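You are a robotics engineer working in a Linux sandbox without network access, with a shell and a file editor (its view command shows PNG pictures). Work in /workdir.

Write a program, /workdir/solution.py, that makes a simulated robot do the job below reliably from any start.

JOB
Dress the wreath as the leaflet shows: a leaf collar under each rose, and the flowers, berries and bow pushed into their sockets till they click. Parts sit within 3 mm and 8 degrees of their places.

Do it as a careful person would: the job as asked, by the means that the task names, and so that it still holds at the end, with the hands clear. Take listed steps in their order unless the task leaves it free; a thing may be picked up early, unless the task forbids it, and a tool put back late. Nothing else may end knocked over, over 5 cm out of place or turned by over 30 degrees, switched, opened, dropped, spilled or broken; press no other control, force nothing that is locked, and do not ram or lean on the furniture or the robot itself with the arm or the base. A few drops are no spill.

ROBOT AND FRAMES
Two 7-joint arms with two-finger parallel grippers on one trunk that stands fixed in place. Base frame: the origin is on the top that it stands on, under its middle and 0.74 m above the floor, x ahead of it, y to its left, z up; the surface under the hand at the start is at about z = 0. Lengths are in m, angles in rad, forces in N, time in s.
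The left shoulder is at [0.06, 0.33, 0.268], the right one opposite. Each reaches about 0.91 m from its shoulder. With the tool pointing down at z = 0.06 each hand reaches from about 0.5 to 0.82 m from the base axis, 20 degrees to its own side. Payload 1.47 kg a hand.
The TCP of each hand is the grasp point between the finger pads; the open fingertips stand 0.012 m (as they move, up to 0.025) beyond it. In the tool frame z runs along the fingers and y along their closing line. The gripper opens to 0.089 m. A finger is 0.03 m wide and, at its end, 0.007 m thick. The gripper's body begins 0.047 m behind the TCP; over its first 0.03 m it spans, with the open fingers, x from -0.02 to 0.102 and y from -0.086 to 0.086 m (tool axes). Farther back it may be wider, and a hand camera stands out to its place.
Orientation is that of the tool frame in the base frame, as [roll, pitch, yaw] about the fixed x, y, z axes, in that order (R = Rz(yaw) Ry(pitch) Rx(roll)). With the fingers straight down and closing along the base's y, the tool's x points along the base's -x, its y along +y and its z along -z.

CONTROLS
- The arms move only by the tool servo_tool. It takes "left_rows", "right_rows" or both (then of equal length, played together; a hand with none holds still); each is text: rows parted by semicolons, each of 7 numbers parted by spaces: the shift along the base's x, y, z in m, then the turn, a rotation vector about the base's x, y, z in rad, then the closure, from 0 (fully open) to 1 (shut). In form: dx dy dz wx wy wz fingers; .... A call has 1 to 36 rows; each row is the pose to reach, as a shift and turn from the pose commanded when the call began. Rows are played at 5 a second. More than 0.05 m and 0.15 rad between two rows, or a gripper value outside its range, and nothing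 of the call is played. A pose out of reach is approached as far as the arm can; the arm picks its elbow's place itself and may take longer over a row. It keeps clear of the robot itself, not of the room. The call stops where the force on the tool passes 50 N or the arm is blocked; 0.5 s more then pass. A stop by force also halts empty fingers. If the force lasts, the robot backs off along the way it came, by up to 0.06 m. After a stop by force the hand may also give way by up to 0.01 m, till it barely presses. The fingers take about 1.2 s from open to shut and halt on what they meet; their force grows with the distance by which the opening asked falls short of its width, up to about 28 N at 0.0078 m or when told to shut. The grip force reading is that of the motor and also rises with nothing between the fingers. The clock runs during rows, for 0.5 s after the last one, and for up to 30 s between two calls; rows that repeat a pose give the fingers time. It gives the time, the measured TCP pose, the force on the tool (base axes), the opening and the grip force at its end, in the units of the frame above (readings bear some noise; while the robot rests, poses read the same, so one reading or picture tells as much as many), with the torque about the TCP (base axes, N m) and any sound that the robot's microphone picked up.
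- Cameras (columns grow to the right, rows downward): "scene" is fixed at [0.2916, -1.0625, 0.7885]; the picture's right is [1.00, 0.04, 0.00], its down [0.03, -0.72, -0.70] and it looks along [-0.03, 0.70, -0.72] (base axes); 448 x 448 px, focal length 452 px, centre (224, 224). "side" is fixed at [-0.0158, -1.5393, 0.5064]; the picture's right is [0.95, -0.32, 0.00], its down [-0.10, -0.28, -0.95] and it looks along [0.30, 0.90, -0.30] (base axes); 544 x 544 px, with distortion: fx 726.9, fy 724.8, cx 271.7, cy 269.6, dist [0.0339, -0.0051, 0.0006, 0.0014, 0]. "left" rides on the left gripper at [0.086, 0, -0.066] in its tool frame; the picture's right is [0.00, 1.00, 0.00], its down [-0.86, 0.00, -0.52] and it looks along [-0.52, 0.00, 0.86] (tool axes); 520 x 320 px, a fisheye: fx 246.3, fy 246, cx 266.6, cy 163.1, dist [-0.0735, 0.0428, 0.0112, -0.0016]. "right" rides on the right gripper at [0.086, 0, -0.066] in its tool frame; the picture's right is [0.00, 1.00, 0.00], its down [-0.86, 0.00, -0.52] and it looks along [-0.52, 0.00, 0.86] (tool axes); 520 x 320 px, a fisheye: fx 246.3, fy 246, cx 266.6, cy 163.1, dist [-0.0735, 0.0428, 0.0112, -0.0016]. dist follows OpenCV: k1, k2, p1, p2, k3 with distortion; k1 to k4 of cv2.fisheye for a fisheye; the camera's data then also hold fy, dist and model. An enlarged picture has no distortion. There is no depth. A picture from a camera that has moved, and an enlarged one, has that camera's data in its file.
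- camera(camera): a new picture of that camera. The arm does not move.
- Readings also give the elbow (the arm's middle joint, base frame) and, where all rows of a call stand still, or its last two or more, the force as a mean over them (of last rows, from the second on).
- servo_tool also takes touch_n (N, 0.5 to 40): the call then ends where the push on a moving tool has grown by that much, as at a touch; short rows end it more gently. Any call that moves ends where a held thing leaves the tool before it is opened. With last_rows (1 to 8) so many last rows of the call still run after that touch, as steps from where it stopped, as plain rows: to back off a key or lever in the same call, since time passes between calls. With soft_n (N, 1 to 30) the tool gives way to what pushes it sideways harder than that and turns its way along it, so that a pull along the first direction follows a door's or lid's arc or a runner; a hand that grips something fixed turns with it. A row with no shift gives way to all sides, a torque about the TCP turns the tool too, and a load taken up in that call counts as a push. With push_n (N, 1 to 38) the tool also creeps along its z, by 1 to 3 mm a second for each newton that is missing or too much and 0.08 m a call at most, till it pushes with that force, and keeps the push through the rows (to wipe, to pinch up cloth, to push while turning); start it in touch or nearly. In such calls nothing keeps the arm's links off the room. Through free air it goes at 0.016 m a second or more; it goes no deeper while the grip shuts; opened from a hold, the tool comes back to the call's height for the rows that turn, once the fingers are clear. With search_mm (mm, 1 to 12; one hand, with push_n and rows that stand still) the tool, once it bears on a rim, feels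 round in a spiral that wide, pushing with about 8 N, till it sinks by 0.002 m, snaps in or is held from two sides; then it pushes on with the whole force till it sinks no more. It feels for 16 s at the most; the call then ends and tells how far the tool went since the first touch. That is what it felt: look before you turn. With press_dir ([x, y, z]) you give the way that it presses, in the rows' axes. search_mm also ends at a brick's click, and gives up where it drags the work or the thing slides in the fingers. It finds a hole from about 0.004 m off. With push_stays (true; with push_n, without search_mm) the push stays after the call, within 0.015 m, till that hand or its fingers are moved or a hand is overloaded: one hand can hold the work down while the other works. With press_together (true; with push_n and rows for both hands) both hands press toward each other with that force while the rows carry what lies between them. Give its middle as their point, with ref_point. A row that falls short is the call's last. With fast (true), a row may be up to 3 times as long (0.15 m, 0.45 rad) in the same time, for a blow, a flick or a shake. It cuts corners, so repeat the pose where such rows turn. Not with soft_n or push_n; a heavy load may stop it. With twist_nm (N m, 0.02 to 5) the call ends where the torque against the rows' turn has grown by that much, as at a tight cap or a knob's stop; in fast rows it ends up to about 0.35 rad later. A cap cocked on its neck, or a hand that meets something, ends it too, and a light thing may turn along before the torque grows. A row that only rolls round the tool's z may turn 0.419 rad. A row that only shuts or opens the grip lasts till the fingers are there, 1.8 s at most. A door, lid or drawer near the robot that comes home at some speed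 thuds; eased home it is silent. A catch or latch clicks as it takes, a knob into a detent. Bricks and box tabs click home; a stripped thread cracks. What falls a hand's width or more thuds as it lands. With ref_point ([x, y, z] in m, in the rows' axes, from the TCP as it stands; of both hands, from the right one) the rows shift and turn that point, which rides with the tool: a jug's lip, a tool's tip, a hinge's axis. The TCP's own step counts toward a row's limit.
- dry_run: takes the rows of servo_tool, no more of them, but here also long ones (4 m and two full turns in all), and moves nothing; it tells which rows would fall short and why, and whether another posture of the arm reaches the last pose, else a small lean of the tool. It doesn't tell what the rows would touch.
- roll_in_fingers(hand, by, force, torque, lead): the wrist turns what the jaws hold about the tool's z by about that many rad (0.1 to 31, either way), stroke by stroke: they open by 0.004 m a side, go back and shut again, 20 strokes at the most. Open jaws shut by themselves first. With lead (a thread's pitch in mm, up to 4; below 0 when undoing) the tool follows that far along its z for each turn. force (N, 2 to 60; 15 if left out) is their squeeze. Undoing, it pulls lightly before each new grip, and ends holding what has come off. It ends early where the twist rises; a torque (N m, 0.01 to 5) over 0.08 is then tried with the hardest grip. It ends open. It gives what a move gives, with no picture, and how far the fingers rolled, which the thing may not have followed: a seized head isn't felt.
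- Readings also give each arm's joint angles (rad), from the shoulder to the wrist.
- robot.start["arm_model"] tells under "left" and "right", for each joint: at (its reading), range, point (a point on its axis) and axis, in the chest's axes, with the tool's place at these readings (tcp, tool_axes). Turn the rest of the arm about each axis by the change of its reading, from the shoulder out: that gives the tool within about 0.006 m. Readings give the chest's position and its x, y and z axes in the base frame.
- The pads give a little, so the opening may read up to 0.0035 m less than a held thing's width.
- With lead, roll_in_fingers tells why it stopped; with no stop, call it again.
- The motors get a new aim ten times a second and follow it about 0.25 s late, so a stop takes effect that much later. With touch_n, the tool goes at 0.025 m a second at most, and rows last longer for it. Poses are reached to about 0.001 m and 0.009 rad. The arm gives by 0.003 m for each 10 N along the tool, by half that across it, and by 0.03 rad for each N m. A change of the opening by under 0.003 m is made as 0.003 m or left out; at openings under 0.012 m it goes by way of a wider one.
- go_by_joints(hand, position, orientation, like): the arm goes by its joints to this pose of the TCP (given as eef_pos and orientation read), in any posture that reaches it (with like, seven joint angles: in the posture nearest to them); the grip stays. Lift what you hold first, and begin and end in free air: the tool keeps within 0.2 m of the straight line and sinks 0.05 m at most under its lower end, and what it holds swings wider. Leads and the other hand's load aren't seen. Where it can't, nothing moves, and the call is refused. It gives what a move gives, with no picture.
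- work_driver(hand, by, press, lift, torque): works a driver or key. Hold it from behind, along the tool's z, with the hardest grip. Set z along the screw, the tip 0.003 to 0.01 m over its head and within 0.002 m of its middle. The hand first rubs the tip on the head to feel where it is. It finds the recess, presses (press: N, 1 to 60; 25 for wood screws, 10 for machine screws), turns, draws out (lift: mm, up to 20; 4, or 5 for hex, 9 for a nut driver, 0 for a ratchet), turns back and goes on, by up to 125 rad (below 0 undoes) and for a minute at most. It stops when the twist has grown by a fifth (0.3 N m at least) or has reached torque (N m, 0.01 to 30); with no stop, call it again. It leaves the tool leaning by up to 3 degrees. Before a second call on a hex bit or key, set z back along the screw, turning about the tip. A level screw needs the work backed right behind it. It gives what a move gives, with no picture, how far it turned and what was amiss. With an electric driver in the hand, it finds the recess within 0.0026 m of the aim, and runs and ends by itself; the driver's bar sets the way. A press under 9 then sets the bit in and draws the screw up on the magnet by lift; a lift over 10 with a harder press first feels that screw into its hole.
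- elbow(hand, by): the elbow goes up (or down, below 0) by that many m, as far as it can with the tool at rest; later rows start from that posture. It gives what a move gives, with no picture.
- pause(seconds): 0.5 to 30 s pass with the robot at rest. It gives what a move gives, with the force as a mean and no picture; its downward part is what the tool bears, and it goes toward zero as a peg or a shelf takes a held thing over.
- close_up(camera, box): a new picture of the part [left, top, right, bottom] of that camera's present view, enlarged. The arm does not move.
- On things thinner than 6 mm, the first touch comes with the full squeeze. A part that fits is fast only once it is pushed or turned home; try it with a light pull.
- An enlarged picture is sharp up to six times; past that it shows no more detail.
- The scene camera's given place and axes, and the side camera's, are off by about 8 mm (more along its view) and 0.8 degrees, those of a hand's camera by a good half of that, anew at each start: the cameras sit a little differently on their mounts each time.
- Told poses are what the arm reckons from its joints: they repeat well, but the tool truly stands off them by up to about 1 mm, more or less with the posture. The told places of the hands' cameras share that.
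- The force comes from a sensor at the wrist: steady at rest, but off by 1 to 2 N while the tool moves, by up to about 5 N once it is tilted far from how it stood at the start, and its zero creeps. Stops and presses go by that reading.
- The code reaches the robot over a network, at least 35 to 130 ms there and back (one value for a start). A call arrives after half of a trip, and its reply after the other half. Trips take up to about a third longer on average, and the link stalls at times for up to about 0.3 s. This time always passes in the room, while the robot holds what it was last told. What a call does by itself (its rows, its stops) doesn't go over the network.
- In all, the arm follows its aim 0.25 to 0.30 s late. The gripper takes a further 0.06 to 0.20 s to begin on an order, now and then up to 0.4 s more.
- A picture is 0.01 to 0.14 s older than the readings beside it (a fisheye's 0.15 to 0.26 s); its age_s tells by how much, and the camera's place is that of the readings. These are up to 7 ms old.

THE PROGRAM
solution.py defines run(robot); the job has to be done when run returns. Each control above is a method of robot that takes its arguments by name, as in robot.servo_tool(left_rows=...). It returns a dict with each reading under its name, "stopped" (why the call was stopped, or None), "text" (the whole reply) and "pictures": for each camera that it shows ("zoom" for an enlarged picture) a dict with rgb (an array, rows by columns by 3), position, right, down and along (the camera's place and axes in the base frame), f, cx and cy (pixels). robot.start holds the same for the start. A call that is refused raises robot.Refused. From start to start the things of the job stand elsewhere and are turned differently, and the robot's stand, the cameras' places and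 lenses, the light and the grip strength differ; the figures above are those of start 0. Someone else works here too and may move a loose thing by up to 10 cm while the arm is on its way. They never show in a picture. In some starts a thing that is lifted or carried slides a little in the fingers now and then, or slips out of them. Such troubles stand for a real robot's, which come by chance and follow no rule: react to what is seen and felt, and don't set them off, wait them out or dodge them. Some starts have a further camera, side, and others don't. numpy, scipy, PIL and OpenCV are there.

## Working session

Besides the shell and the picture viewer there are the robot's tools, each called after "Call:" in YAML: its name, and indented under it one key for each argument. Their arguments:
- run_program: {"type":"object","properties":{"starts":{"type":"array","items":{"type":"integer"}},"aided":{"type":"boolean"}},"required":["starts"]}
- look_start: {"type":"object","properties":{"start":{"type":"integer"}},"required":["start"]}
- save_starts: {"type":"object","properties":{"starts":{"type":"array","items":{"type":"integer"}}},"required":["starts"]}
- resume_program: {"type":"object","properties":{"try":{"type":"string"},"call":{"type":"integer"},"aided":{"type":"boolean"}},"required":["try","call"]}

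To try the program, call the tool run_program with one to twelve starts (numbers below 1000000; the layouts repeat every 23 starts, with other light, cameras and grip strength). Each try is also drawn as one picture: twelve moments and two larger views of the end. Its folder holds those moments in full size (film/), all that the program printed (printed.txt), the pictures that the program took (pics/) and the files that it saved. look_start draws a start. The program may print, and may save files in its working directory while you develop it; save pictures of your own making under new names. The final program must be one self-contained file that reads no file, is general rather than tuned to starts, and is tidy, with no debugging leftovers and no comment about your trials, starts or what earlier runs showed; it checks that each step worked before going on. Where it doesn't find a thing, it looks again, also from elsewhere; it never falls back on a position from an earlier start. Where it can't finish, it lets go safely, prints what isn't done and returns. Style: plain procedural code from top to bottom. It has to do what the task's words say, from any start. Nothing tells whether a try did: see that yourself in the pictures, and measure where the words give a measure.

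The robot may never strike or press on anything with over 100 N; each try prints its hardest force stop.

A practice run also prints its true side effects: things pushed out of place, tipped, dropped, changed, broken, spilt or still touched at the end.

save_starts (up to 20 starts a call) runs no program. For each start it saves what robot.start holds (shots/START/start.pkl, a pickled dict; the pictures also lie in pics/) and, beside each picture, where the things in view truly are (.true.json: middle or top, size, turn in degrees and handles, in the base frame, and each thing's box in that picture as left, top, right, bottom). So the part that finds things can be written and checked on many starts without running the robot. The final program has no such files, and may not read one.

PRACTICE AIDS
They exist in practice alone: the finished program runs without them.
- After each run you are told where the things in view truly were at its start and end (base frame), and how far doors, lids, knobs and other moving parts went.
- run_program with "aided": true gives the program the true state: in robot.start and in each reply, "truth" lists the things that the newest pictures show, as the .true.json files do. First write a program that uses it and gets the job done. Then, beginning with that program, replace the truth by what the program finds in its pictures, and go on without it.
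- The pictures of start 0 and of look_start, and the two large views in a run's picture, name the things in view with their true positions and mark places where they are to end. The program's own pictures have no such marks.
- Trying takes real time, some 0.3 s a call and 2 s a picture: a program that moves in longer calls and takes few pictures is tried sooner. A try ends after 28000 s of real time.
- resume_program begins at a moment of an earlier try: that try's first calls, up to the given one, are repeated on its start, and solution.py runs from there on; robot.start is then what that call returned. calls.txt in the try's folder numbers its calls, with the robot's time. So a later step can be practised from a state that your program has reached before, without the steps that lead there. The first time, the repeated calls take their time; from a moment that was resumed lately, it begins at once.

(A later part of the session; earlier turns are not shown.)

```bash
    names, pieces = zip(*SHAPES[kind])
    points = corners({"kind": kind, "point": point, "axes": axes})
    cuts = np.cumsum([len(piece) for piece in pieces])[:-1]
    total = 0
    for v in views:
        outlines = list(zip(names, np.split(np.rint(project(v, points) * 16).astype(np.int32), cuts)))
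        if (v["position"] - point) @ axes[:, 2] < 0:
            outlines.reverse()
        labels = np.zeros(v["head"].shape, np.uint8)
        for name, outline in outlines:
            cv2.fillConvexPoly(labels, cv2.convexHull(outline), 1 if name == "head" else 2, shift=4)
        total += v["head"][labels == 1].sum() + v["stem"][labels == 2].sum()
    return total / len(views) / AREA[kind]


def climb(kind, views, point, axes, step, least, freedoms=6):
    """Improves a pose by ever smaller shifts, and turns about the part's middle and about its tip."""
    best = match(kind, views, point, axes)
    while step >= least:
        before = best
        for move in np.eye(6)[:freedoms]:
            for pivot in (0, MIDDLE[kind]) if move[3:5].any() else (0,):
                for d in (step * move, -step * move):
                    turned = axes @ turn(d[3:] / 0.025)
                    shifted = point + d[:3] + pivot * (turned[:, 2] - axes[:, 2])
                    score = match(kind, views, shifted, turned)
                    if score > best:
                        best, point, axes = score, shifted, turned
                        break
        if best == before:
            step /= 2
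    return best, point, axes


def fit(kind, cams, point, guess=np.eye(3)):
    """The pose of a part near the point, whichever way it lies."""
    views = [view(cam, kind, point, MM) for cam in cams]
    leans = [np.eye(3), turn([np.pi, 0, 0])] + [turn(heading(a) * t) for t in (0.6, 1.2, 1.8, 2.4) for a in circle(10)]
    if kind == "collar":
        starts, freedoms = [turn(UP * a / 10) for a in circle(3)], 6
    elif kind == "bow":
        starts, freedoms = [lean @ turn(UP * a) for lean in leans for a in circle(12)], 6
    else:
        starts, freedoms = leans, 5
        point = climb(kind, views, point, guess, 0.004, 0.002, 3)[1]
    starts = sorted(starts, key=lambda axes: -match(kind, views, point, axes))[:10 if kind == "bow" else 4]
    fits = [climb(kind, views, point, axes, 0.004, 0.001, freedoms) for axes in [guess] + starts]
    _, point, axes = max(fits, key=lambda f: f[0])
    views = [view(cam, kind, point, 0.5 * MM) for cam in cams]
    score, point, axes = climb(kind, views, point, axes, 0.001, 0.0001, freedoms)
    return {"kind": kind, "point": point, "axes": axes, "score": score}


def spot(cams, centre, half):
    """The places near the centre where the pictures agree on a loose part's colour."""
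    res, found = 0.0015, []
    for height, kinds in ((0.034, ROSES + ("mum", "berry", "bow")), (0.012, ("collar",))):
        grid = plane(np.r_[centre[:2], height], half, res)
        maps = []
        for cam in cams:
            rays = cam["position"] - grid
            steep = ramp(rays[..., 2] / np.linalg.norm(rays, axis=2) - 0.6, 0.15).astype(np.float32)
            maps.append({name: m * steep for name, m in colours(patch(cam, grid), res).items()})
        for kind in kinds:
            sigma = 0.2 * np.sqrt(AREA[kind]) / res * (1.5 if kind == "bow" else 1)
            known = sum(np.maximum(m[kind], m["wood"]) for m in maps)
            vote = blur(sum(m[kind] for m in maps), sigma) / (blur(known, sigma) + 0.5)
            peaks = (vote == cv2.dilate(vote, np.ones((25, 25), np.uint8))) & (vote > 0.35)
            peaks[[0, -1]] = peaks[:, [0, -1]] = False
            found += [{"kind": kind, "point": p, "axes": np.eye(3), "score": 0} for p in grid[peaks]]
    return [part for part in found if is_loose(part)]


def is_loose(part):
    """False for what is printed on the leaflet, belongs to the wreath or to the robot, or sits in its socket."""
    point, (foot, axes) = part["point"], world["leaflet"]
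    across, behind = (point - foot) @ axes[:, 0], (point - foot) @ np.cross(UP, axes[:, 0])
    if abs(across) < 0.21 and behind > 0:
        return False
    if part["kind"] == "collar" and 0.07 < apart(point, world["origin"]) < 0.175:
        return False
    if any(apart(point, shoulder(hand)) < 0.075 for hand in ("left", "right")):
        return False
    return all(apart(point, done["point"]) > 0.02 for done in world["done"] if done["kind"] == part["kind"])


# ---------------------------------------------------------------- the arms and the room round them

CRUISE = 0.09


def shoulder(hand):
    return np.add(world["arms"][hand]["point"][0], world["now"]["chest position"])


def chain(hand, joints):
    """The tool's pose, and each joint's axis and pivot, at these joint angles."""
    arm = world["arms"][hand]
    rotation, shift, spindles, pivots = np.eye(3), np.array(world["now"]["chest position"]), [], []
    for axis, point, angle in zip(np.array(arm["axis"]), np.array(arm["point"]), joints - arm["at"]):
        spindles.append(rotation @ axis)
        pivots.append(rotation @ point + shift)
        rotation = rotation @ turn(axis * angle)
        shift = pivots[-1] - rotation @ point
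    return rotation @ arm["tcp"] + shift, rotation @ np.transpose(arm["tool_axes"]), np.array(spindles), np.array(pivots)


def posture(hand, point, axes):
    """Joint angles for a pose with the elbow upright and the arm clear of the walls, or None."""
    joints = np.array([bearing(point - 0.3 * axes[:, 2] - shoulder(hand)), 0, 0, 1.7, 0, 1.3, 0])
    for _ in range(50):
        tcp, tool, spindles, pivots = chain(hand, joints)
        error = np.r_[point - tcp, 0.3 * turn_between(tool, axes)]
        if np.linalg.norm(error) < 2e-4:
            joints[6] = (joints[6] + np.pi) % (2 * np.pi) - np.pi
            low, high = np.transpose(world["arms"][hand]["range"])
            inside = (joints > low + 0.12).all() and (joints < high - 0.12).all() and joints[3] > 0.35
            return joints if inside and arm_is_clear(pivots) else None
        jacobian = np.vstack([np.cross(spindles, tcp - pivots).T, 0.3 * spindles.T]) * [1, 1, 0, 1, 1, 1, 1]
        step = jacobian.T @ np.linalg.solve(jacobian @ jacobian.T + 1e-4 * np.eye(6), error)
        joints += step * min(1, 0.5 / abs(step).max())
    return None


def arm_is_clear(pivots):
    if (in_kit(pivots[2:])[:, :2] > CORNER - 0.08).any() or pivots[2:, 2].min() < 0.14:
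        return False
    return np.linalg.norm(world["tall"][:, None] - pivots[4:], axis=2).min() > 0.09


def fingertip(opening):
    """How far the fingertips stand beyond the TCP."""
    return 0.012 + 0.055 * (np.sqrt(1 - (0.6448 - (0.0888 - opening) / 0.11) ** 2) - 0.7644)


def hand_boxes(opening, tip):
    """The half of the hand on the tool's +y side, as lowest and highest corners: finger, links, body, camera."""
    y = opening / 2
    return np.array([[(-0.015, y, tip - 0.012), (0.015, y + 0.007, tip)],
                     [(-0.015, y, tip - 0.045), (0.015, y + 0.015, tip - 0.012)],
                     [(-0.018, y, tip - 0.06), (0.018, y + 0.028, tip - 0.045)],
                     [(-0.018, 0, -0.11), (0.018, min(y + 0.05, 0.086), tip - 0.06)],
                     [(-0.035, 0, -0.17), (0.035, 0.055, -0.047)],
                     [(-0.058, 0, -0.26), (0.045, 0.045, -0.078)],
                     [(0.03, 0, -0.13), (0.108, 0.02, -0.047)]])


def box_corners(boxes, point, axes):
    picks = [(i, j, k, side) for i in (0, 1) for j in (0, 1) for k in (0, 1) for side in (1, -1)]
    local = np.stack([boxes[:, [i, j, k], [0, 1, 2]] * [1, side, 1] for i, j, k, side in picks], 1)
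    return local @ axes.T + point


def room(boxes, point, axes, cloud):
    """The hand's least distance from the table, the walls and a cloud of points."""
    ends = box_corners(boxes, point, axes)
    least = min((ends[..., 2].min(1) - floor(ends).max(1)).min(), (CORNER - in_kit(ends)[..., :2]).min())
    local = (cloud - point) @ axes
    local[:, 1] = abs(local[:, 1])
    gaps = np.maximum(boxes[:, None, 0] - local, local - boxes[:, None, 1])
    return min(least, (np.linalg.norm(np.maximum(gaps, 0), axis=2) + np.minimum(gaps.max(2), 0)).min(initial=1))


def filled(part):
    """Points all over a part, about 5 mm apart."""
    kind, points = part["kind"], []
    for _, piece in SHAPES[kind]:
        points += [(t * piece[:, None] + (1 - t) * piece).reshape(-1, 3) for t in (0, 0.25, 0.5)]
    points = np.vstack(points)
    points = points[np.unique(np.rint(points / 0.005), axis=0, return_index=True)[1]]
    return (points - MIDDLE[kind] * UP) @ part["axes"].T + part["point"]


def obstacles(point, parts):
    """Points on all that stands near the point."""
    ring = [r * heading(a) + SEAT * UP for r in np.arange(0.085, 0.156, 0.01) for a in circle(90)]
    sockets = [lathe((6, 0), (6, -7)) + socket for socket in SOCKETS]
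    holders = [lathe((4, 25), (8.5, 25), (8.5, 17)) + np.r_[holder, 0] for holder in HOLDERS]
    others = [filled(part) for part in parts + world["done"] if apart(part["point"], point) < 0.18]
    cloud = np.vstack([kit(np.vstack(ring + sockets + holders)), *others])
    return np.vstack([cloud[apart(cloud, point) < 0.15], world["tall"]])


def put_leaflet(x, y, yaw, spare):
    """Notes where the leaflet's easel stands, and keeps the arms that much farther from it."""
    foot = kit([x, y, 0])
    axes = world["axes"] @ turn(UP * (yaw - np.pi / 2)) @ turn([np.pi / 3, 0, 0])
    sheet = plane(foot + 0.15 * axes[:, 1] + spare * axes[:, 2], (0.215 + 3 * spare, 0.155), 0.014, axes)
    sides = [sheet[:, [0, -1]].reshape(-1, 3) * [1, 1, t] for t in np.arange(0, 1, 0.1)]
    world["leaflet"], world["tall"] = (foot, axes), np.vstack([sheet.reshape(-1, 3), *sides])


# ---------------------------------------------------------------- moving

def rows_text(hand, poses):
    tcp, tool = pose(hand)
    closure, rows, last = 1 - world["opening"][hand] / 0.0888, [], np.zeros(3)
    for point, axes in poses:
        spin = turn_between(tool, axes)
        if spin @ last < -1:
            spin *= 1 - 2 * np.pi / np.linalg.norm(spin)
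        last = spin
        rows.append(" ".join("%.5f" % v for v in (*(point - tcp), *spin, closure)))
    return ";".join(rows)


def follow(hand, poses, step=0.045, rest=0, **how):
    """Moves the tool through the poses in straight lines. Returns what the robot said, and if it was stopped."""
    path = []
    for (p0, r0), (p1, r1) in zip([pose(hand)] + poses, poses):
        spin = turn_between(r0, r1)
        n = int(max(np.linalg.norm(p1 - p0) / step, np.linalg.norm(spin) / 0.12)) + 1
        path += [(p0 + (p1 - p0) * t, turn(spin * t) @ r0) for t in np.arange(1, n + 1) / n]
    path += path[-1:] * rest
    said = ""
    while path:
        turned = [np.linalg.norm(turn_between(pose(hand)[1], axes)) > 2.2 for _, axes in path[:36]]
        n = turned.index(True) if any(turned) else 36
        reply = call("servo_tool", **{hand + "_rows": rows_text(hand, path[:n])}, **how)
        said, path = said + reply["text"], path[n:]
        if reply["stopped"]:
            print("   stopped:", reply["stopped"][:90], [l for l in said.split("\n") if "leant" in l or "heard" in l])
            return said, True
        if path and not is_at(hand, *last_pose(hand, reply, path), 0.06):
            return said, True
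    return said, False


def last_pose(hand, reply, path):
    return path[0]


def is_at(hand, point, axes, tolerance):
    tcp, tool = pose(hand)
    return np.linalg.norm(tcp - point) < tolerance and np.linalg.norm(turn_between(tool, axes)) < 3 * tolerance + 0.02


def shift(hand, by, **how):
    tcp, tool = pose(hand)
    return follow(hand, [(tcp + by, tool)], **how)


def settle(hand, point, axes):
    """Brings the tool to a pose nearby as exactly as it will go."""
    for _ in range(4):
        follow(hand, [(point, axes)], rest=1)
        if is_at(hand, point, axes, 0.0004):
            break


def grip(hand, opening):
    world["opening"][hand] = opening
    shift(hand, np.zeros(3), rest=1)
    return world["now"][hand + "_grip_width"]


def can_follow(hand, poses):
    return "every row is in reach" in call("dry_run", **{hand + "_rows": rows_text(hand, poses)})["text"]


def route(hand, point, axes):
    """A way to the pose: up, across above all the parts and clear of the leaflet and the walls, and down."""
    start, goal = np.array(world["now"][hand + "_joint angles"]), posture(hand, point, axes)
    if goal is None:
        return None
    way = [chain(hand, start + (goal - start) * t) for t in np.linspace(0, 1, int(abs(goal - start).max() / 0.36) + 2)]
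    if not all(arm_is_clear(pivots + 0.1 * UP) for *_, pivots in way[1:]):
        return None
    way = [pose(hand)] + [w[:2] for w in way[1:-1]] + [(point, axes)]
    boxes, held = hand_boxes(world["now"][hand + "_grip_width"], 0.025), world["held"][hand]
    load = corners(held) if held else np.zeros((1, 3))
    if held:
        reach = abs(load).max(0)
        boxes = np.vstack([boxes, [[(-reach[0], 0, 0), reach]]])
    for lift in np.arange(0, 0.25, 0.05):
        high = []
        for p, r in way:
            lowest = min(box_corners(boxes[:7], p, r)[..., 2].min(), (load @ r.T + p)[:, 2].min())
            high.append((p + UP * max(0, CRUISE + lift - lowest), r))
        between = [((p0 + p1) / 2, turn(turn_between(r0, r1) / 2) @ r0) for (p0, r0), (p1, r1) in zip(high, high[1:])]
        if all(room(boxes, p, r, world["tall"]) > 0.012 for p, r in high[1:] + between):
            return high + [(point, axes)]
    return None


def travel(hand, point, axes, then=()):
    """Takes the tool to the pose, if that and the poses to follow are in reach."""
    way = route(hand, point, axes)
    if way is None or not can_follow(hand, way + list(then)):
        return False
    way = [b for a, b in zip([pose(hand)] + way, way) if np.linalg.norm(a[0] - b[0]) > 0.002 or a[1] is not b[1]]
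    follow(hand, way + [(point, axes)], rest=1)
    return is_at(hand, point, axes, 0.005)


def park(hand):
    if hand == "right":
        point, axes = shoulder(hand) + [0.12, -0.36, 0.05], facing(-0.6)
    else:
        point, axes = shoulder(hand) + [0.43, -0.10, 0.35], facing(-0.2, 0.8)
    return is_at(hand, point, axes, 0.02) or travel(hand, point, axes)


def make_way(hand, point):
    """Parks the other arm if it may be in the way of work at the point."""
    if hand == "left":
        park("right")
    elif in_kit(point)[1] > 0.14 or in_kit(pose("left")[0])[1] < 0.38:
        park("left")


def choices(hand, options, boxes, cloud, least):
    """Of options (cost, point, axes), those that are clear and in reach, the best first; tight room costs more."""
    tool = pose(hand)[1]
    queue = [(cost + 0.01 * (3 - np.sum(tool * axes)), i, False) for i, (cost, _, axes) in enumerate(options)]
    heapq.heapify(queue)
    while queue:
        cost, i, is_clear = heapq.heappop(queue)
        _, point, axes = options[i]
        if not is_clear:
            space = room(boxes, point, axes, cloud)
            if space >= least:
                heapq.heappush(queue, (cost + 100 * max(0, 0.008 - space), i, True))
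        elif posture(hand, point, axes) is not None:
            yield point, axes


# ---------------------------------------------------------------- finding the wreath, the leaflet and the parts

def find_wreath(cams):
    """The rough place of the green ring."""
    grid = plane(np.array([0.4, -0.1, SEAT]), 0.65, 0.005)
    green = 0
    for cam in cams:
        a, b, light = cv2.split(patch(cam, grid))
        green = np.maximum(green, np.float32((a > 0.12) & (b < 0.1) & (light < -0.2) & (light > -2)))
    r = np.linalg.norm(plane(np.zeros(3), 0.16, 0.005), axis=2)
    ring, hole = np.float32((r > 0.10) & (r < 0.15)), np.float32(r < 0.08)
    _, _, _, (i, j) = cv2.minMaxLoc(cv2.filter2D(green, -1, ring / ring.sum() - hole / hole.sum()))
    return grid[j, i] * [1, 1, 0]


def socket_map(cam, centre, half, res):
    """How much each place at the sockets' height looks like a socket's light rim and dark hole."""
    r = np.linalg.norm(plane(np.zeros(3), 0.008, res), axis=2)
    rim = blur(np.float32((r > 0.003) & (r < 0.0058)) - 0.5 * np.float32(r < 0.0028), 0.0006 / res)
    grid, edge = plane(centre, half + 0.008, res), len(r) // 2
    tint = patch(cam, grid)
    score = cv2.matchTemplate(np.exp(tint[..., 2] + tint[..., 0] / 3), rim, cv2.TM_CCOEFF_NORMED)
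    return score, grid[edge:-edge, edge:-edge], tint[edge:-edge, edge:-edge]


def place_sockets(cam, rough):
    """The wreath's place and turn, from the pattern of its sockets and the teal patch in one picture."""
    score, grid, tint = socket_map(cam, rough + SOCKET_TOP * UP, 0.19, MM)
    score, teal = blur(np.maximum(score, 0) ** 4, 1.5), blur(colours(tint, MM)["bow"], 8)
    n, best = len(score) // 2, (0, None, None)
    for yaw in circle(240):
        spots = np.rint(SOCKETS @ turn(UP * yaw).T / MM).astype(int) + n
        windows = [np.s_[j - 50:j + 51, i - 50:i + 51] for i, j, _ in spots]
        _, top, _, (i, j) = cv2.minMaxLoc(sum(score[w] for w in windows) * (1 + teal[windows[0]]))
        if top > best[0]:
            best = top, grid[n - 50 + j, n - 50 + i] * [1, 1, 0], yaw
    return best[1:]


def find_socket(cam, point, half):
    res = 0.0004
    score, grid, _ = socket_map(cam, point, half, res)
    _, top, _, (i, j) = cv2.minMaxLoc(score)
    if top < 0.6 or not (0 < i < len(score) - 1 and 0 < j < len(score) - 1):
        return None
    fraction = [(a - c) / (2 * (a - 2 * b + c) - 1e-9) for a, b, c in (score[j, i - 1:i + 2], score[j - 1:j + 2, i])]
    return project(cam, grid[j, i] + res * np.r_[fraction, 0])


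def solve_mount(cams, rough):
    """The camera's offset on its mount and the wreath's place and turn that explain the sockets in all pictures."""
    origin, yaw = place_sockets(cams[-1], rough)
    if origin is None:
        return None
    x = np.r_[np.zeros(6), origin, yaw]

    def sockets(x):
        return SOCKETS @ turn(UP * x[9]).T + x[6:9]

    def errors(x):
        shown = [project(remounted(cam, x), sockets(x)) for cam in cams]
        return np.r_[np.ravel([shown[n][k] - uv for n, k, uv in seen]), 75 * x[:3], 40 * x[3:6], 300 * x[8]]

    for half in (0.016, 0.005, 0.003):
        seen = [(n, k, find_socket(remounted(cam, x), point, half))
                for n, cam in enumerate(cams) for k, point in enumerate(sockets(x))]
        seen = [s for s in seen if s[2] is not None]
        if len(seen) < 9 * len(cams):
            return None
        x = least_squares(errors, x, loss="soft_l1", f_scale=0.5).x
    print("   calibrated", len(cams), len(seen), errors(x)[:-7].std().round(2), (x[6:] * 1000).round(1))
    return x if np.median(abs(errors(x))) < 0.5 else None


def calibrate(hand):
    """Looks at the wreath with the hand turned several ways. Returns what solve_mount finds, or None."""
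    middle = world["origin"] + SOCKET_TOP * UP
    outward, cams = bearing(middle - shoulder(hand)), []
    for spin, lean, height in ((2.1, 0, 0.2), (0, 0, 0.2), (-2.1, 0, 0.2), (0, 0.44, 0.18)):
        if travel(hand, middle + height * UP, facing(outward + spin, lean)):
            cams.append(snap(hand, middle, 0.18))
    return solve_mount(cams, world["origin"]) if len(cams) >= 3 else None


def find_leaflet():
    """Finds the leaflet by its six printed rings, which are dark round a light middle."""
    cams = []
    for side in (1, -1):
        if travel("right", kit([0, 0.2 * side, 0.27]), world["axes"] @ facing(np.pi - 0.5 * side, -0.44)):
            cams.append(snap("right"))
    return fit_leaflet(cams)


def fit_leaflet(cams):
    rings = np.array([(u + r * 1.1 * np.cos(a), v + r * 0.95 * np.sin(a), 0) for r in (0.039, 0.022)
                      for u in (-0.135, 0, 0.135) for v in (0.068, 0.192) for a in circle(12)])
    places = plane(np.array([0.23, 0, 0]), (0.05, 0.12), 0.004).reshape(-1, 3)
    best = (0.15 * len(cams), None)
    for yaw in np.arange(-0.21, 0.22, 0.03):
        points = kit(places[:, None] + rings @ (turn(UP * (yaw - np.pi / 2)) @ turn([np.pi / 3, 0, 0])).T)
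        light = [np.clip(patch(cam, points)[..., 2], -1.5, 0).reshape(len(places), 2, -1).mean(2) for cam in cams]
        contrast = sum((pair[:, 1] - pair[:, 0] for pair in light), np.zeros(len(places)))
        if contrast.max() > best[0]:
            best = contrast.max(), (*places[contrast.argmax(), :2], yaw)
    print("   leaflet", round(best[0], 2), np.round(best[1], 3))
    return best[1]


def set_up():
    """Finds the wreath and the leaflet, and brings both arms' cameras and poses into one frame."""
    cams = [camera(picture) for picture in world["now"]["pictures"].values()]
    for _ in range(3):
        world["origin"] = find_wreath(cams[:1])
        put_leaflet(0.21, 0, 0, 0.025)
        solved = {}
        for hand in ("left", "right"):
            make_way(hand, world["origin"])
            solved[hand] = calibrate(hand)
            if solved[hand] is not None:
                world["origin"], world["axes"] = solved[hand][6:9], turn(UP * solved[hand][9])
                put_leaflet(0.21, 0, 0, 0.025)
        if all(x is not None for x in solved.values()):
            for hand, x in solved.items():
                world["mount"][hand], world["offset"][hand] = x[:6], x[6:9] - world["origin"]
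            leaflet = find_leaflet()
            if leaflet:
                put_leaflet(*leaflet, 0.004)
            return True
        cams = [camera(call("camera", camera=name)["pictures"][name]) for name in ("scene", "left", "right")]
    return False


def views_of(hand, point, out, up, radius, first=0.0):
    """Pictures of the point from three sides, as far apart as the arm can get."""
    make_way(hand, point)
    grip(hand, 0.0888)
    boxes, lens, options = hand_boxes(0.0888, 0.012), world["lens"][hand]["position"], []
    for angle in first + circle(12):
        for farther, spin in ((1, 0), (1, 0.6), (1, -0.6), (1.5, 0)):
            axes = facing(angle + spin)
            tcp = point + farther * out * heading(angle) + up * UP - axes @ lens
            joints = posture(hand, tcp, axes) if apart(tcp, shoulder(hand)) > 0.19 else None
            if joints is not None and room(boxes, tcp, axes, world["tall"]) > 0.02:
                options.append((heading(angle), joints[6], tcp, axes))
                break
    wrist, cams = world["now"][hand + "_joint angles"][6], []
    while len(options) + len(cams) >= 3 and len(cams) < 3:
        taken = [unit((cam["position"] - point) * [1, 1, 0]) for cam in cams]
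        trios = itertools.combinations(options, 3 - len(cams))
        trio = max(trios, key=lambda trio: spread(taken + [o[0] for o in trio]) - 0.01 * min(abs(o[1] - wrist) for o in trio))
        ends = (min(trio, key=lambda o: o[1]), max(trio, key=lambda o: o[1]))
        chosen = min(ends, key=lambda o: abs(o[1] - wrist))
        options = [o for o in options if o is not chosen]
        if travel(hand, *chosen[2:]):
            cams.append(snap(hand, point, radius) if radius else snap(hand))
            wrist = chosen[1]
    return cams


def spread(directions):
    gaps = [np.linalg.norm(a - b) for a, b in itertools.combinations(directions, 2)]
    return min(gaps) + sum(gaps)


def survey(first):
    """Notes roughly where all the loose parts are. Each survey looks from other sides."""
    cams = []
    for y in (-0.34, 0.3):
        cams += views_of("right", kit([0, y, 0.02]), 0.15, 0.3, None, first)
    world["parts"] = spot(cams, world["origin"], (0.36, 0.64))
    print("   survey", len(cams), [(p["kind"], *p["point"][:2].round(2).tolist()) for p in world["parts"]])


def look(hand, point, first):
    """Fits all the loose parts near the point. False if the hand cannot get a good look."""
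    cams = views_of(hand, np.r_[point[:2], 0.03], 0.14, 0.19, 0.13, first)
    if len(cams) < 2:
        return False
    fitted = [fit(part["kind"], cams, part["point"]) for part in spot(cams, point, 0.12)]
    found = []
    for part in sorted(fitted, key=lambda part: -part["score"]):
        is_new = all(np.linalg.norm(part["point"] - other["point"]) > 0.025 for other in found)
        if is_new and part["score"] > 0.35 and 0 < part["point"][2] < 0.09 and is_loose(part):
            found.append(part)
    world["parts"] = found + [old for old in world["parts"] if apart(old["point"], point) > 0.07
                              and all(apart(old["point"], new["point"]) > 0.025 for new in found)]
    print("   look", hand, [describe(p) for p in fitted])
    return True


def describe(p):
    return "%s %s %.0fdeg %.2f" % (p["kind"], (p["point"] * 1000).round(1), np.degrees(np.arccos(np.clip(p["axes"][2, 2], -1, 1))), p.get("score", 0))


# ---------------------------------------------------------------- picking up and putting down

MOST_LEAN = 1.0


def grasps(part):
    """Ways to grip a part across its axis; those with the tool along the axis and upright cost least."""
    kind, options = part["kind"], []
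    axes = part["axes"]
    if kind not in ("bow", "collar") and axes[2, 2] > 0.95:
        axes = np.eye(3)
    elif kind != "bow":
        axes = swing(UP, axes[:, 2]) @ turn(UP * (bearing(axes[:, 2]) + np.pi / 2))
    for spin in circle(2 if kind == "bow" else 24):
        for askew in (0, 0.2, -0.2) if kind == "collar" else np.arange(-12, 12) * np.pi / 12:
            tool = axes @ facing(spin + np.pi / 2, askew)
            if lean_of(tool) > MOST_LEAN:
                continue
            cost = abs(askew) + 0.5 * lean_of(tool) + max(0, lean_of(tool) - 0.5) + 0.7 * abs(tool[2, 1])
            for rank, depth in enumerate(DEPTHS[kind]):
                for side in (0,) if kind == "bow" else (0, 0.006, -0.006):
                    point = part["point"] - tool @ [side, 0, fingertip(WIDTH[kind]) - depth]
                    options.append((cost + 0.15 * rank + 30 * abs(side), point, tool))
    return options


def boxes_for(kind):
    return hand_boxes(WIDTH[kind] + 0.012, fingertip(WIDTH[kind]))


def backed_off(point, axes):
    return point + axes[:, 2] * 0.055 / axes[2, 2]


def holds(hand):
    held = world["held"][hand]
    if held and world["now"][hand + "_grip_width"] < 0.55 * WIDTH[held["kind"]]:
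        print("   lost the", held["kind"])
        world["held"][hand] = None
    return world["held"][hand] is not None


def let_go(hand, kind):
    """Opens just enough and draws the fingers back along themselves."""
    world["held"][hand] = None
    grip(hand, max(WIDTH[kind], world["now"][hand + "_grip_width"]) + 0.011)
    tcp, tool = pose(hand)
    follow(hand, [(backed_off(tcp, tool), tool)], step=0.015)


def is_still_there(hand, part):
    views = [view(snap(hand, part["point"], 0.07), part["kind"], part["point"], 0.5 * MM)]
    score, point, _ = climb(part["kind"], views, part["point"], part["axes"], 0.002, 0.0002, 2)
    print("   check", round(score, 2), ((point - part["point"]) * 1000).round(1))
    return score > 0.25 and apart(point, part["point"]) < 0.005


def pick(hand, part, least):
    """Picks the part up. None if the hand has no way to it, else whether it worked."""
    kind = part["kind"]
    cloud = obstacles(part["point"], [other for other in world["parts"] if other is not part])
    for point, axes in itertools.islice(choices(hand, grasps(part), boxes_for(kind), cloud, least), 25):
        if travel(hand, backed_off(point, axes), axes, [(point, axes)]):
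            break
    else:
        return None
    print("   grasp lean %.0f askew %.0f room %.1f" % (np.degrees(lean_of(axes)), np.degrees(np.arccos(np.clip(-axes[:, 2] @ part["axes"][:, 2], -1, 1))), 1000 * room(boxes_for(kind), point, axes, cloud)), world["now"][hand + "_joint angles"])
    grip(hand, WIDTH[kind] + 0.012)
    if not is_still_there(hand, part):
        return False
    follow(hand, [(point, axes)], step=0.005, touch_n=4)
    if not is_at(hand, point, axes, 0.003):
        print("   short by", ((pose(hand)[0] - point) * 1000).round(1))
        let_go(hand, kind)
        return False
    if not world["now"]["stopped"]:
        settle(hand, point, axes)
    width = grip(hand, 0.0)
    print("   width", width, world["now"][hand + "_ft_force"])
    if not 0.6 < width / WIDTH[kind] < 1.2:
        let_go(hand, kind)
        return False
    tcp, tool = pose(hand)
    world["held"][hand] = {"kind": kind, "point": (part["point"] - tcp) @ tool * [1, 0, 1], "axes": tool.T @ part["axes"]}
    world["parts"] = [other for other in world["parts"] if other is not part]
    shift(hand, 0.03 * UP, step=0.01)
    return holds(hand)


def tool_for(held, point, axes):
    """The tool's pose that puts the held part at a pose."""
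    tool = axes @ held["axes"].T
    return point - tool @ held["point"], tool


def lay_down(hand):
    """Puts the held part on a free place of the board, as nearly upright as the hand can lean."""
    held = world["held"][hand]
    kind, options = held["kind"], []
    places = kit(plane(np.array([0, 0.29, BOARD_TOP]), (0.1, 0.06), 0.02).reshape(-1, 3))
    space = np.min([apart(places, part["point"]) for part in world["parts"]] + [np.full(len(places), 0.12)], 0)
    place = places[np.argmax(space - 0.05 * apart(places, kit([0, 0.27, 0])))]
    for spin in circle(24):
        upright = turn(UP * spin)
        fingers = (upright @ held["axes"].T)[:, 2]
        for tilt in np.arange(0, 2.4, 0.15):
            axes = turn(unit(np.cross(UP, fingers) + 1e-9) * tilt) @ upright
            drop = corners({"kind": kind, "point": np.zeros(3), "axes": axes})[:, 2].min()
            point, tool = tool_for(held, place - drop * UP, axes)
            if lean_of(tool) <= MOST_LEAN:
                options.append((tilt, point, tool))
    make_way(hand, place)
    for point, tool in itertools.islice(choices(hand, options, boxes_for(kind), obstacles(place, world["parts"]), 0.002), 25):
        if travel(hand, point + 0.02 * UP, tool, [(point, tool)]) or not holds(hand):
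            break
    else:
        return False
    if holds(hand):
        follow(hand, [(point - 0.004 * UP, tool)], step=0.002, touch_n=2.5)
        print("   laid down, lean %.0f, height %.1f" % (np.degrees(lean_of(tool)), 1000 * (pose(hand)[0] - point)[2]))
        let_go(hand, kind)
        world["parts"].append({"kind": kind, "point": place + 0.02 * UP, "axes": np.eye(3), "score": 0})
    return True


# ---------------------------------------------------------------- fitting a part to the wreath

def measure():
    """Measures how the part sits in the right hand: the left camera watches while the hand turns it round."""
    held, cams = world["held"]["right"], []
    middle, side = kit([-0.03, 0.30, 0.128]), bearing(world["axes"][:, 0]) + 0.87
    watcher = facing(side, -0.38)
    eye = middle + 0.27 * heading(side) + 0.1 * UP - watcher @ world["lens"]["left"]["position"]
    if not (is_at("left", eye, watcher, 0.005) or travel("left", eye, watcher)):
        return False
    angles = side + np.array([-2.25, -0.75, 0.75, 2.25])
    for angle in angles[::-1] if world["now"]["right_joint angles"][6] < 0 else angles:
        if travel("right", middle - facing(angle) @ held["point"], facing(angle)) and holds("right"):
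            cams.append(seen_from(snap("left", middle - 0.005 * UP, 0.06 if held["kind"] == "bow" else 0.047), *pose("right")))
        if not holds("right"):
            return False
    if len(cams) < 3:
        return False
    part = fit_held(held, cams)
    print("   measured", describe(part), "was", describe(held))
    if part["score"] < 0.2:
        return False
    world["held"]["right"] = part
    return True


def fit_held(held, cams):
    """Fits the held part, and with it how far aside the one arm stands from where the other reckons."""
    kind = held["kind"]
    part = fit(kind, cams, held["point"], held["axes"])
    point, axes = part["point"], part["axes"]
    views = [view(cam, kind, point, 0.25 * MM, 12) for cam in cams]
    for _ in range(3):
        shifted = [[v | {"centre": v["centre"] + [d, 0]} for v in views] for d in np.arange(-8, 8.1, 0.5)]
        views = max(shifted, key=lambda vs: match(kind, vs, point, axes))
        _, point, axes = climb(kind, views, point, axes, 0.0004, 0.00005)
    print("   aside", (views[0]["centre"][0] - views[0]["centre"][1]) * 0.25)
    return part | {"point": point, "axes": axes}


def approach(hand, sockets):
    """Brings the held part, upright, just above the first of the sockets that the hand can serve."""
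    held = world["held"][hand]
    kind = held["kind"]
    for socket in sockets:
        seat, options = seated(kind, socket), []
        for spin in circle(1 if kind == "bow" else 36):
            point, tool = tool_for(held, seat["point"], seat["axes"] @ turn(UP * spin))
            if lean_of(tool) <= MOST_LEAN:
                options.append((0, point, tool))
        cloud = obstacles(seat["point"], world["parts"])
        for point, tool in itertools.islice(choices(hand, options, boxes_for(kind), cloud, 0.002), 12):
            above = point + (SOCKET_TOP - SEAT + 0.006) * UP
            if travel(hand, above, tool, [(point, tool), (backed_off(point, tool), tool)]):
                settle(hand, above, tool)
                print("   socket", socket, "lean %.0f room %.1f" % (np.degrees(lean_of(tool)), 1000 * room(boxes_for(kind), point, tool, cloud)), ((pose(hand)[0] - above) * 1000).round(1))
                return socket, point
            if not holds(hand):
                return None
    return None


def insert(hand, home):
    """Lowers the held part from above its socket to the tool's point home. True if it went on, or clicked in."""
    kind = world["held"][hand]["kind"]

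    def height():
        print("   height %.1f" % (1000 * (pose(hand)[0] - home)[2]), world["now"][hand + "_ft_force"])
        return (pose(hand)[0] - home)[2]

    said, _ = shift(hand, -(height() + 0.001) * UP, step=0.0015, touch_n=5)
    if holds(hand) and height() > 0.006:
        said += shift(hand, np.zeros(3), push_n=8, search_mm=4, press_dir=[0, 0, -1])[0]
        print("   search", said.split("\n")[-1][:200])
    if holds(hand) and height() < 0.006:
        if kind == "collar":
            return True
        for push in (10, 15):
            if "snap" not in said:
                said += shift(hand, -0.008 * UP, step=0.001, touch_n=push)[0]
                height()
        if "snap" in said:
            return True
    shift(hand, 0.025 * UP, step=0.005)
    return False


def fit_to_wreath(hand, jobs):
    """Puts the held part where it belongs, or else lays it down to be gripped better."""
    kind = world["held"][hand]["kind"]
    sockets = sorted((socket for k, socket in jobs if k == kind), reverse=hand == "left")
    for _ in range(1 if kind == "collar" else 2 if hand == "right" else 0):
        if not holds(hand) or (kind != "collar" and not measure()):
            break
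        target = approach(hand, sockets)
        if target is None:
            break
        if holds(hand) and insert(hand, target[1]):
            let_go(hand, kind)
            jobs.remove((kind, target[0]))
            world["done"].append(seated(kind, target[0]))
            print("%s in socket %d at %.0f s" % (kind, target[0], world["now"]["clock"]))
            return
    if holds(hand):
        lay_down(hand)


def do_step(jobs):
    """Works through the jobs (kind, socket) of one step of the leaflet, striking out those that are done."""
    tried, surveys = [], 0

    def failures(part):
        return sum(apart(part["point"], point) < 0.03 for point in tried)

    for _ in range(12 + 4 * len(jobs)):
        if not jobs or any(world["held"].values()):
            return
        kinds = [kind for kind, _ in jobs]
        wanted = [part for part in world["parts"] if part["kind"] in kinds and failures(part) < 4]
        if not wanted:
            surveys += 1
            if surveys > 4:
                return
            survey(0.7 * surveys)
            continue
        part = min(wanted, key=lambda p: (failures(p), kinds.index(p["kind"]), apart(p["point"], kit([0, 0.15, 0]))))
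        kind, count, picked = part["kind"], failures(part), None
        print(describe(part), count)
        far = kind == "collar" and in_kit(part["point"])[1] > 0.36
        for hand in ("left", "right") if far else ("right", "left"):
            if not look(hand, part["point"], 0.25 * count):
                continue
            near = [p for p in world["parts"] if p["kind"] == kind and apart(p["point"], part["point"]) < 0.04]
            if not near:
                break
            part = min(near, key=lambda p: apart(p["point"], part["point"]))
            picked = pick(hand, part, 0.0015 - 0.001 * count)
            if picked is not None:
                break
        if picked:
            fit_to_wreath(hand, jobs)
        else:
            tried.append(part["point"])


def begin(robot):
    start, hands = robot.start, ("left", "right")
    world.update(robot=robot, now=dict(start), arms=start["arm_model"], axes=np.eye(3), parts=[], done=[],
                 offset=dict.fromkeys(hands, np.zeros(3)), mount=dict.fromkeys(hands, np.zeros(6)),
                 opening=dict.fromkeys(hands, 0.0888), held=dict.fromkeys(hands))
    world["lens"] = {hand: seen_from(camera(start["pictures"][hand]), *pose(hand)) for hand in hands}


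def run(robot):
    begin(robot)
    steps = [[("collar", socket) for socket, kind in enumerate(LAYOUT) if kind in ROSES]]
    for kinds in (ROSES, ("bow", "berry", "mum")):
        steps.append([(kind, socket) for kind in kinds for socket in range(14) if LAYOUT[socket] == kind])
    if set_up():
        survey(0.0)
        for jobs in steps:
            do_step(jobs)
            if jobs:
                break
    for hand in ("left", "right"):
        park(hand)
    left_over = ["%s at socket %d" % job for jobs in steps for job in jobs]
    print("Not done: " + ", ".join(left_over) if left_over else "The wreath is dressed.")
E
sed -i 's/^import heapq/import heapq\nimport itertools/' main.py
cat > t_off.py <<'E'
from dv import *
import main as M, lib
class R: pass
def boot(s):
    r=R(); r.start=pickle.load(open(f'shots/{s}/start.pkl','rb')); M.begin(r); D=pickle.load(open(f'data/{s}.pkl','rb'))
    M.world['origin']=np.r_[D['right'][6:8],0]; M.put_leaflet(.212,0,0,.004); return D
if __name__=='__main__':
  for s in range(23):
    D=boot(s); P=M.world['now']['pictures']; c=M.world['origin']
    e=[M.apart(M.find_wreath([M.camera(P[k]) for k in ks]),c)*1000 for ks in(['scene'],['scene','left'],list(P))]
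    t0=time.time(); x=M.solve_mount([M.camera(p) for h,p in D['cal'] if h=='right'],c+[.03,-.03,0]); t1=time.time()
    F=M.spot([M.camera(p) for p in D['over']],c,(.36,.64)); t2=time.time()
    miss=[(NAME[t['name']],t['tilt']) for t in D['truth'] if not any(f['kind']==NAME[t['name']] and M.apart(f['point'],t['centre'])<.02 for f in F)]
    from collections import Counter
    n=Counter(f['kind'] for f in F); n.subtract(dict(cream=2,pink=2,purple=2,mum=4,berry=3,bow=1,collar=6))
    print(s,np.round(e),'%.1f %.1f'%(t1-t0,t2-t1),'miss',miss,{k:v for k,v in n.items() if v})
E
python3 t_off.py 2>&1 | grep -v calibrated; python3 t_off.py 2>&1 | grep -c "calibrated 4"
```

```text
0 [25. 11. 10.] 0.3 1.0 miss [] {'cream': 21, 'bow': 1}
1 [28. 11.  7.] 0.3 1.0 miss [] {'cream': 21, 'berry': 1, 'bow': 1}
2 [5. 7. 0.] 0.3 1.0 miss [('berry', 180)] {'cream': 12, 'berry': -1, 'bow': 1}
3 [20. 15.  4.] 0.3 1.0 miss [] {'cream': 25, 'bow': 1}
4 [28. 25.  7.] 0.3 1.0 miss [] {'cream': 20, 'berry': 2, 'bow': 1}
5 [41. 27. 23.] 0.3 1.0 miss [] {'cream': 19, 'berry': 1, 'bow': 1}
6 [4. 4. 4.] 0.3 1.0 miss [] {'cream': 19, 'mum': 1, 'berry': 1, 'bow': 1}
7 [15. 11.  6.] 0.3 0.9 miss [] {'cream': 24, 'mum': 1, 'berry': 1, 'bow': 1}
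8 [11.  5.  5.] 0.3 0.9 miss [] {'cream': 17, 'bow': 1}
9 [5. 0. 0.] 0.4 1.1 miss [] {'cream': 21, 'berry': 1, 'bow': 1}
10 [20. 14.  7.] 0.3 1.1 miss [('berry', 180)] {'cream': 20, 'bow': 1}
11 [22. 19. 13.] 0.4 0.9 miss [] {'cream': 21, 'bow': 1}
12 [26. 21. 16.] 0.3 0.9 miss [] {'cream': 21, 'mum': 1, 'bow': 1}
13 [16. 10. 10.] 0.3 1.0 miss [] {'cream': 20, 'bow': 1}
14 [16. 12. 16.] 0.3 0.9 miss [] {'cream': 19, 'bow': 1}
15 [16.  4.  8.] 0.3 0.9 miss [('berry', 0)] {'cream': 20, 'mum': 1, 'bow': 1}
16 [8. 5. 5.] 0.3 0.9 miss [] {'cream': 20, 'berry': 2, 'bow': 1}
17 [ 5. 10.  8.] 0.3 1.0 miss [] {'cream': 16, 'bow': 1}
18 [17. 13.  6.] 0.3 1.1 miss [] {'cream': 22, 'bow': 1}
19 [5. 5. 1.] 0.4 0.9 miss [] {'cream': 21, 'berry': 1, 'bow': 1}
20 [25. 21. 14.] 0.3 1.0 miss [] {'cream': 17, 'bow': 1}
21 [32. 21. 14.] 0.4 1.0 miss [] {'cream': 17, 'mum': 1, 'bow': 1}
22 [21. 21. 16.] 0.3 0.9 miss [] {'cream': 23, 'bow': 1}
23
```

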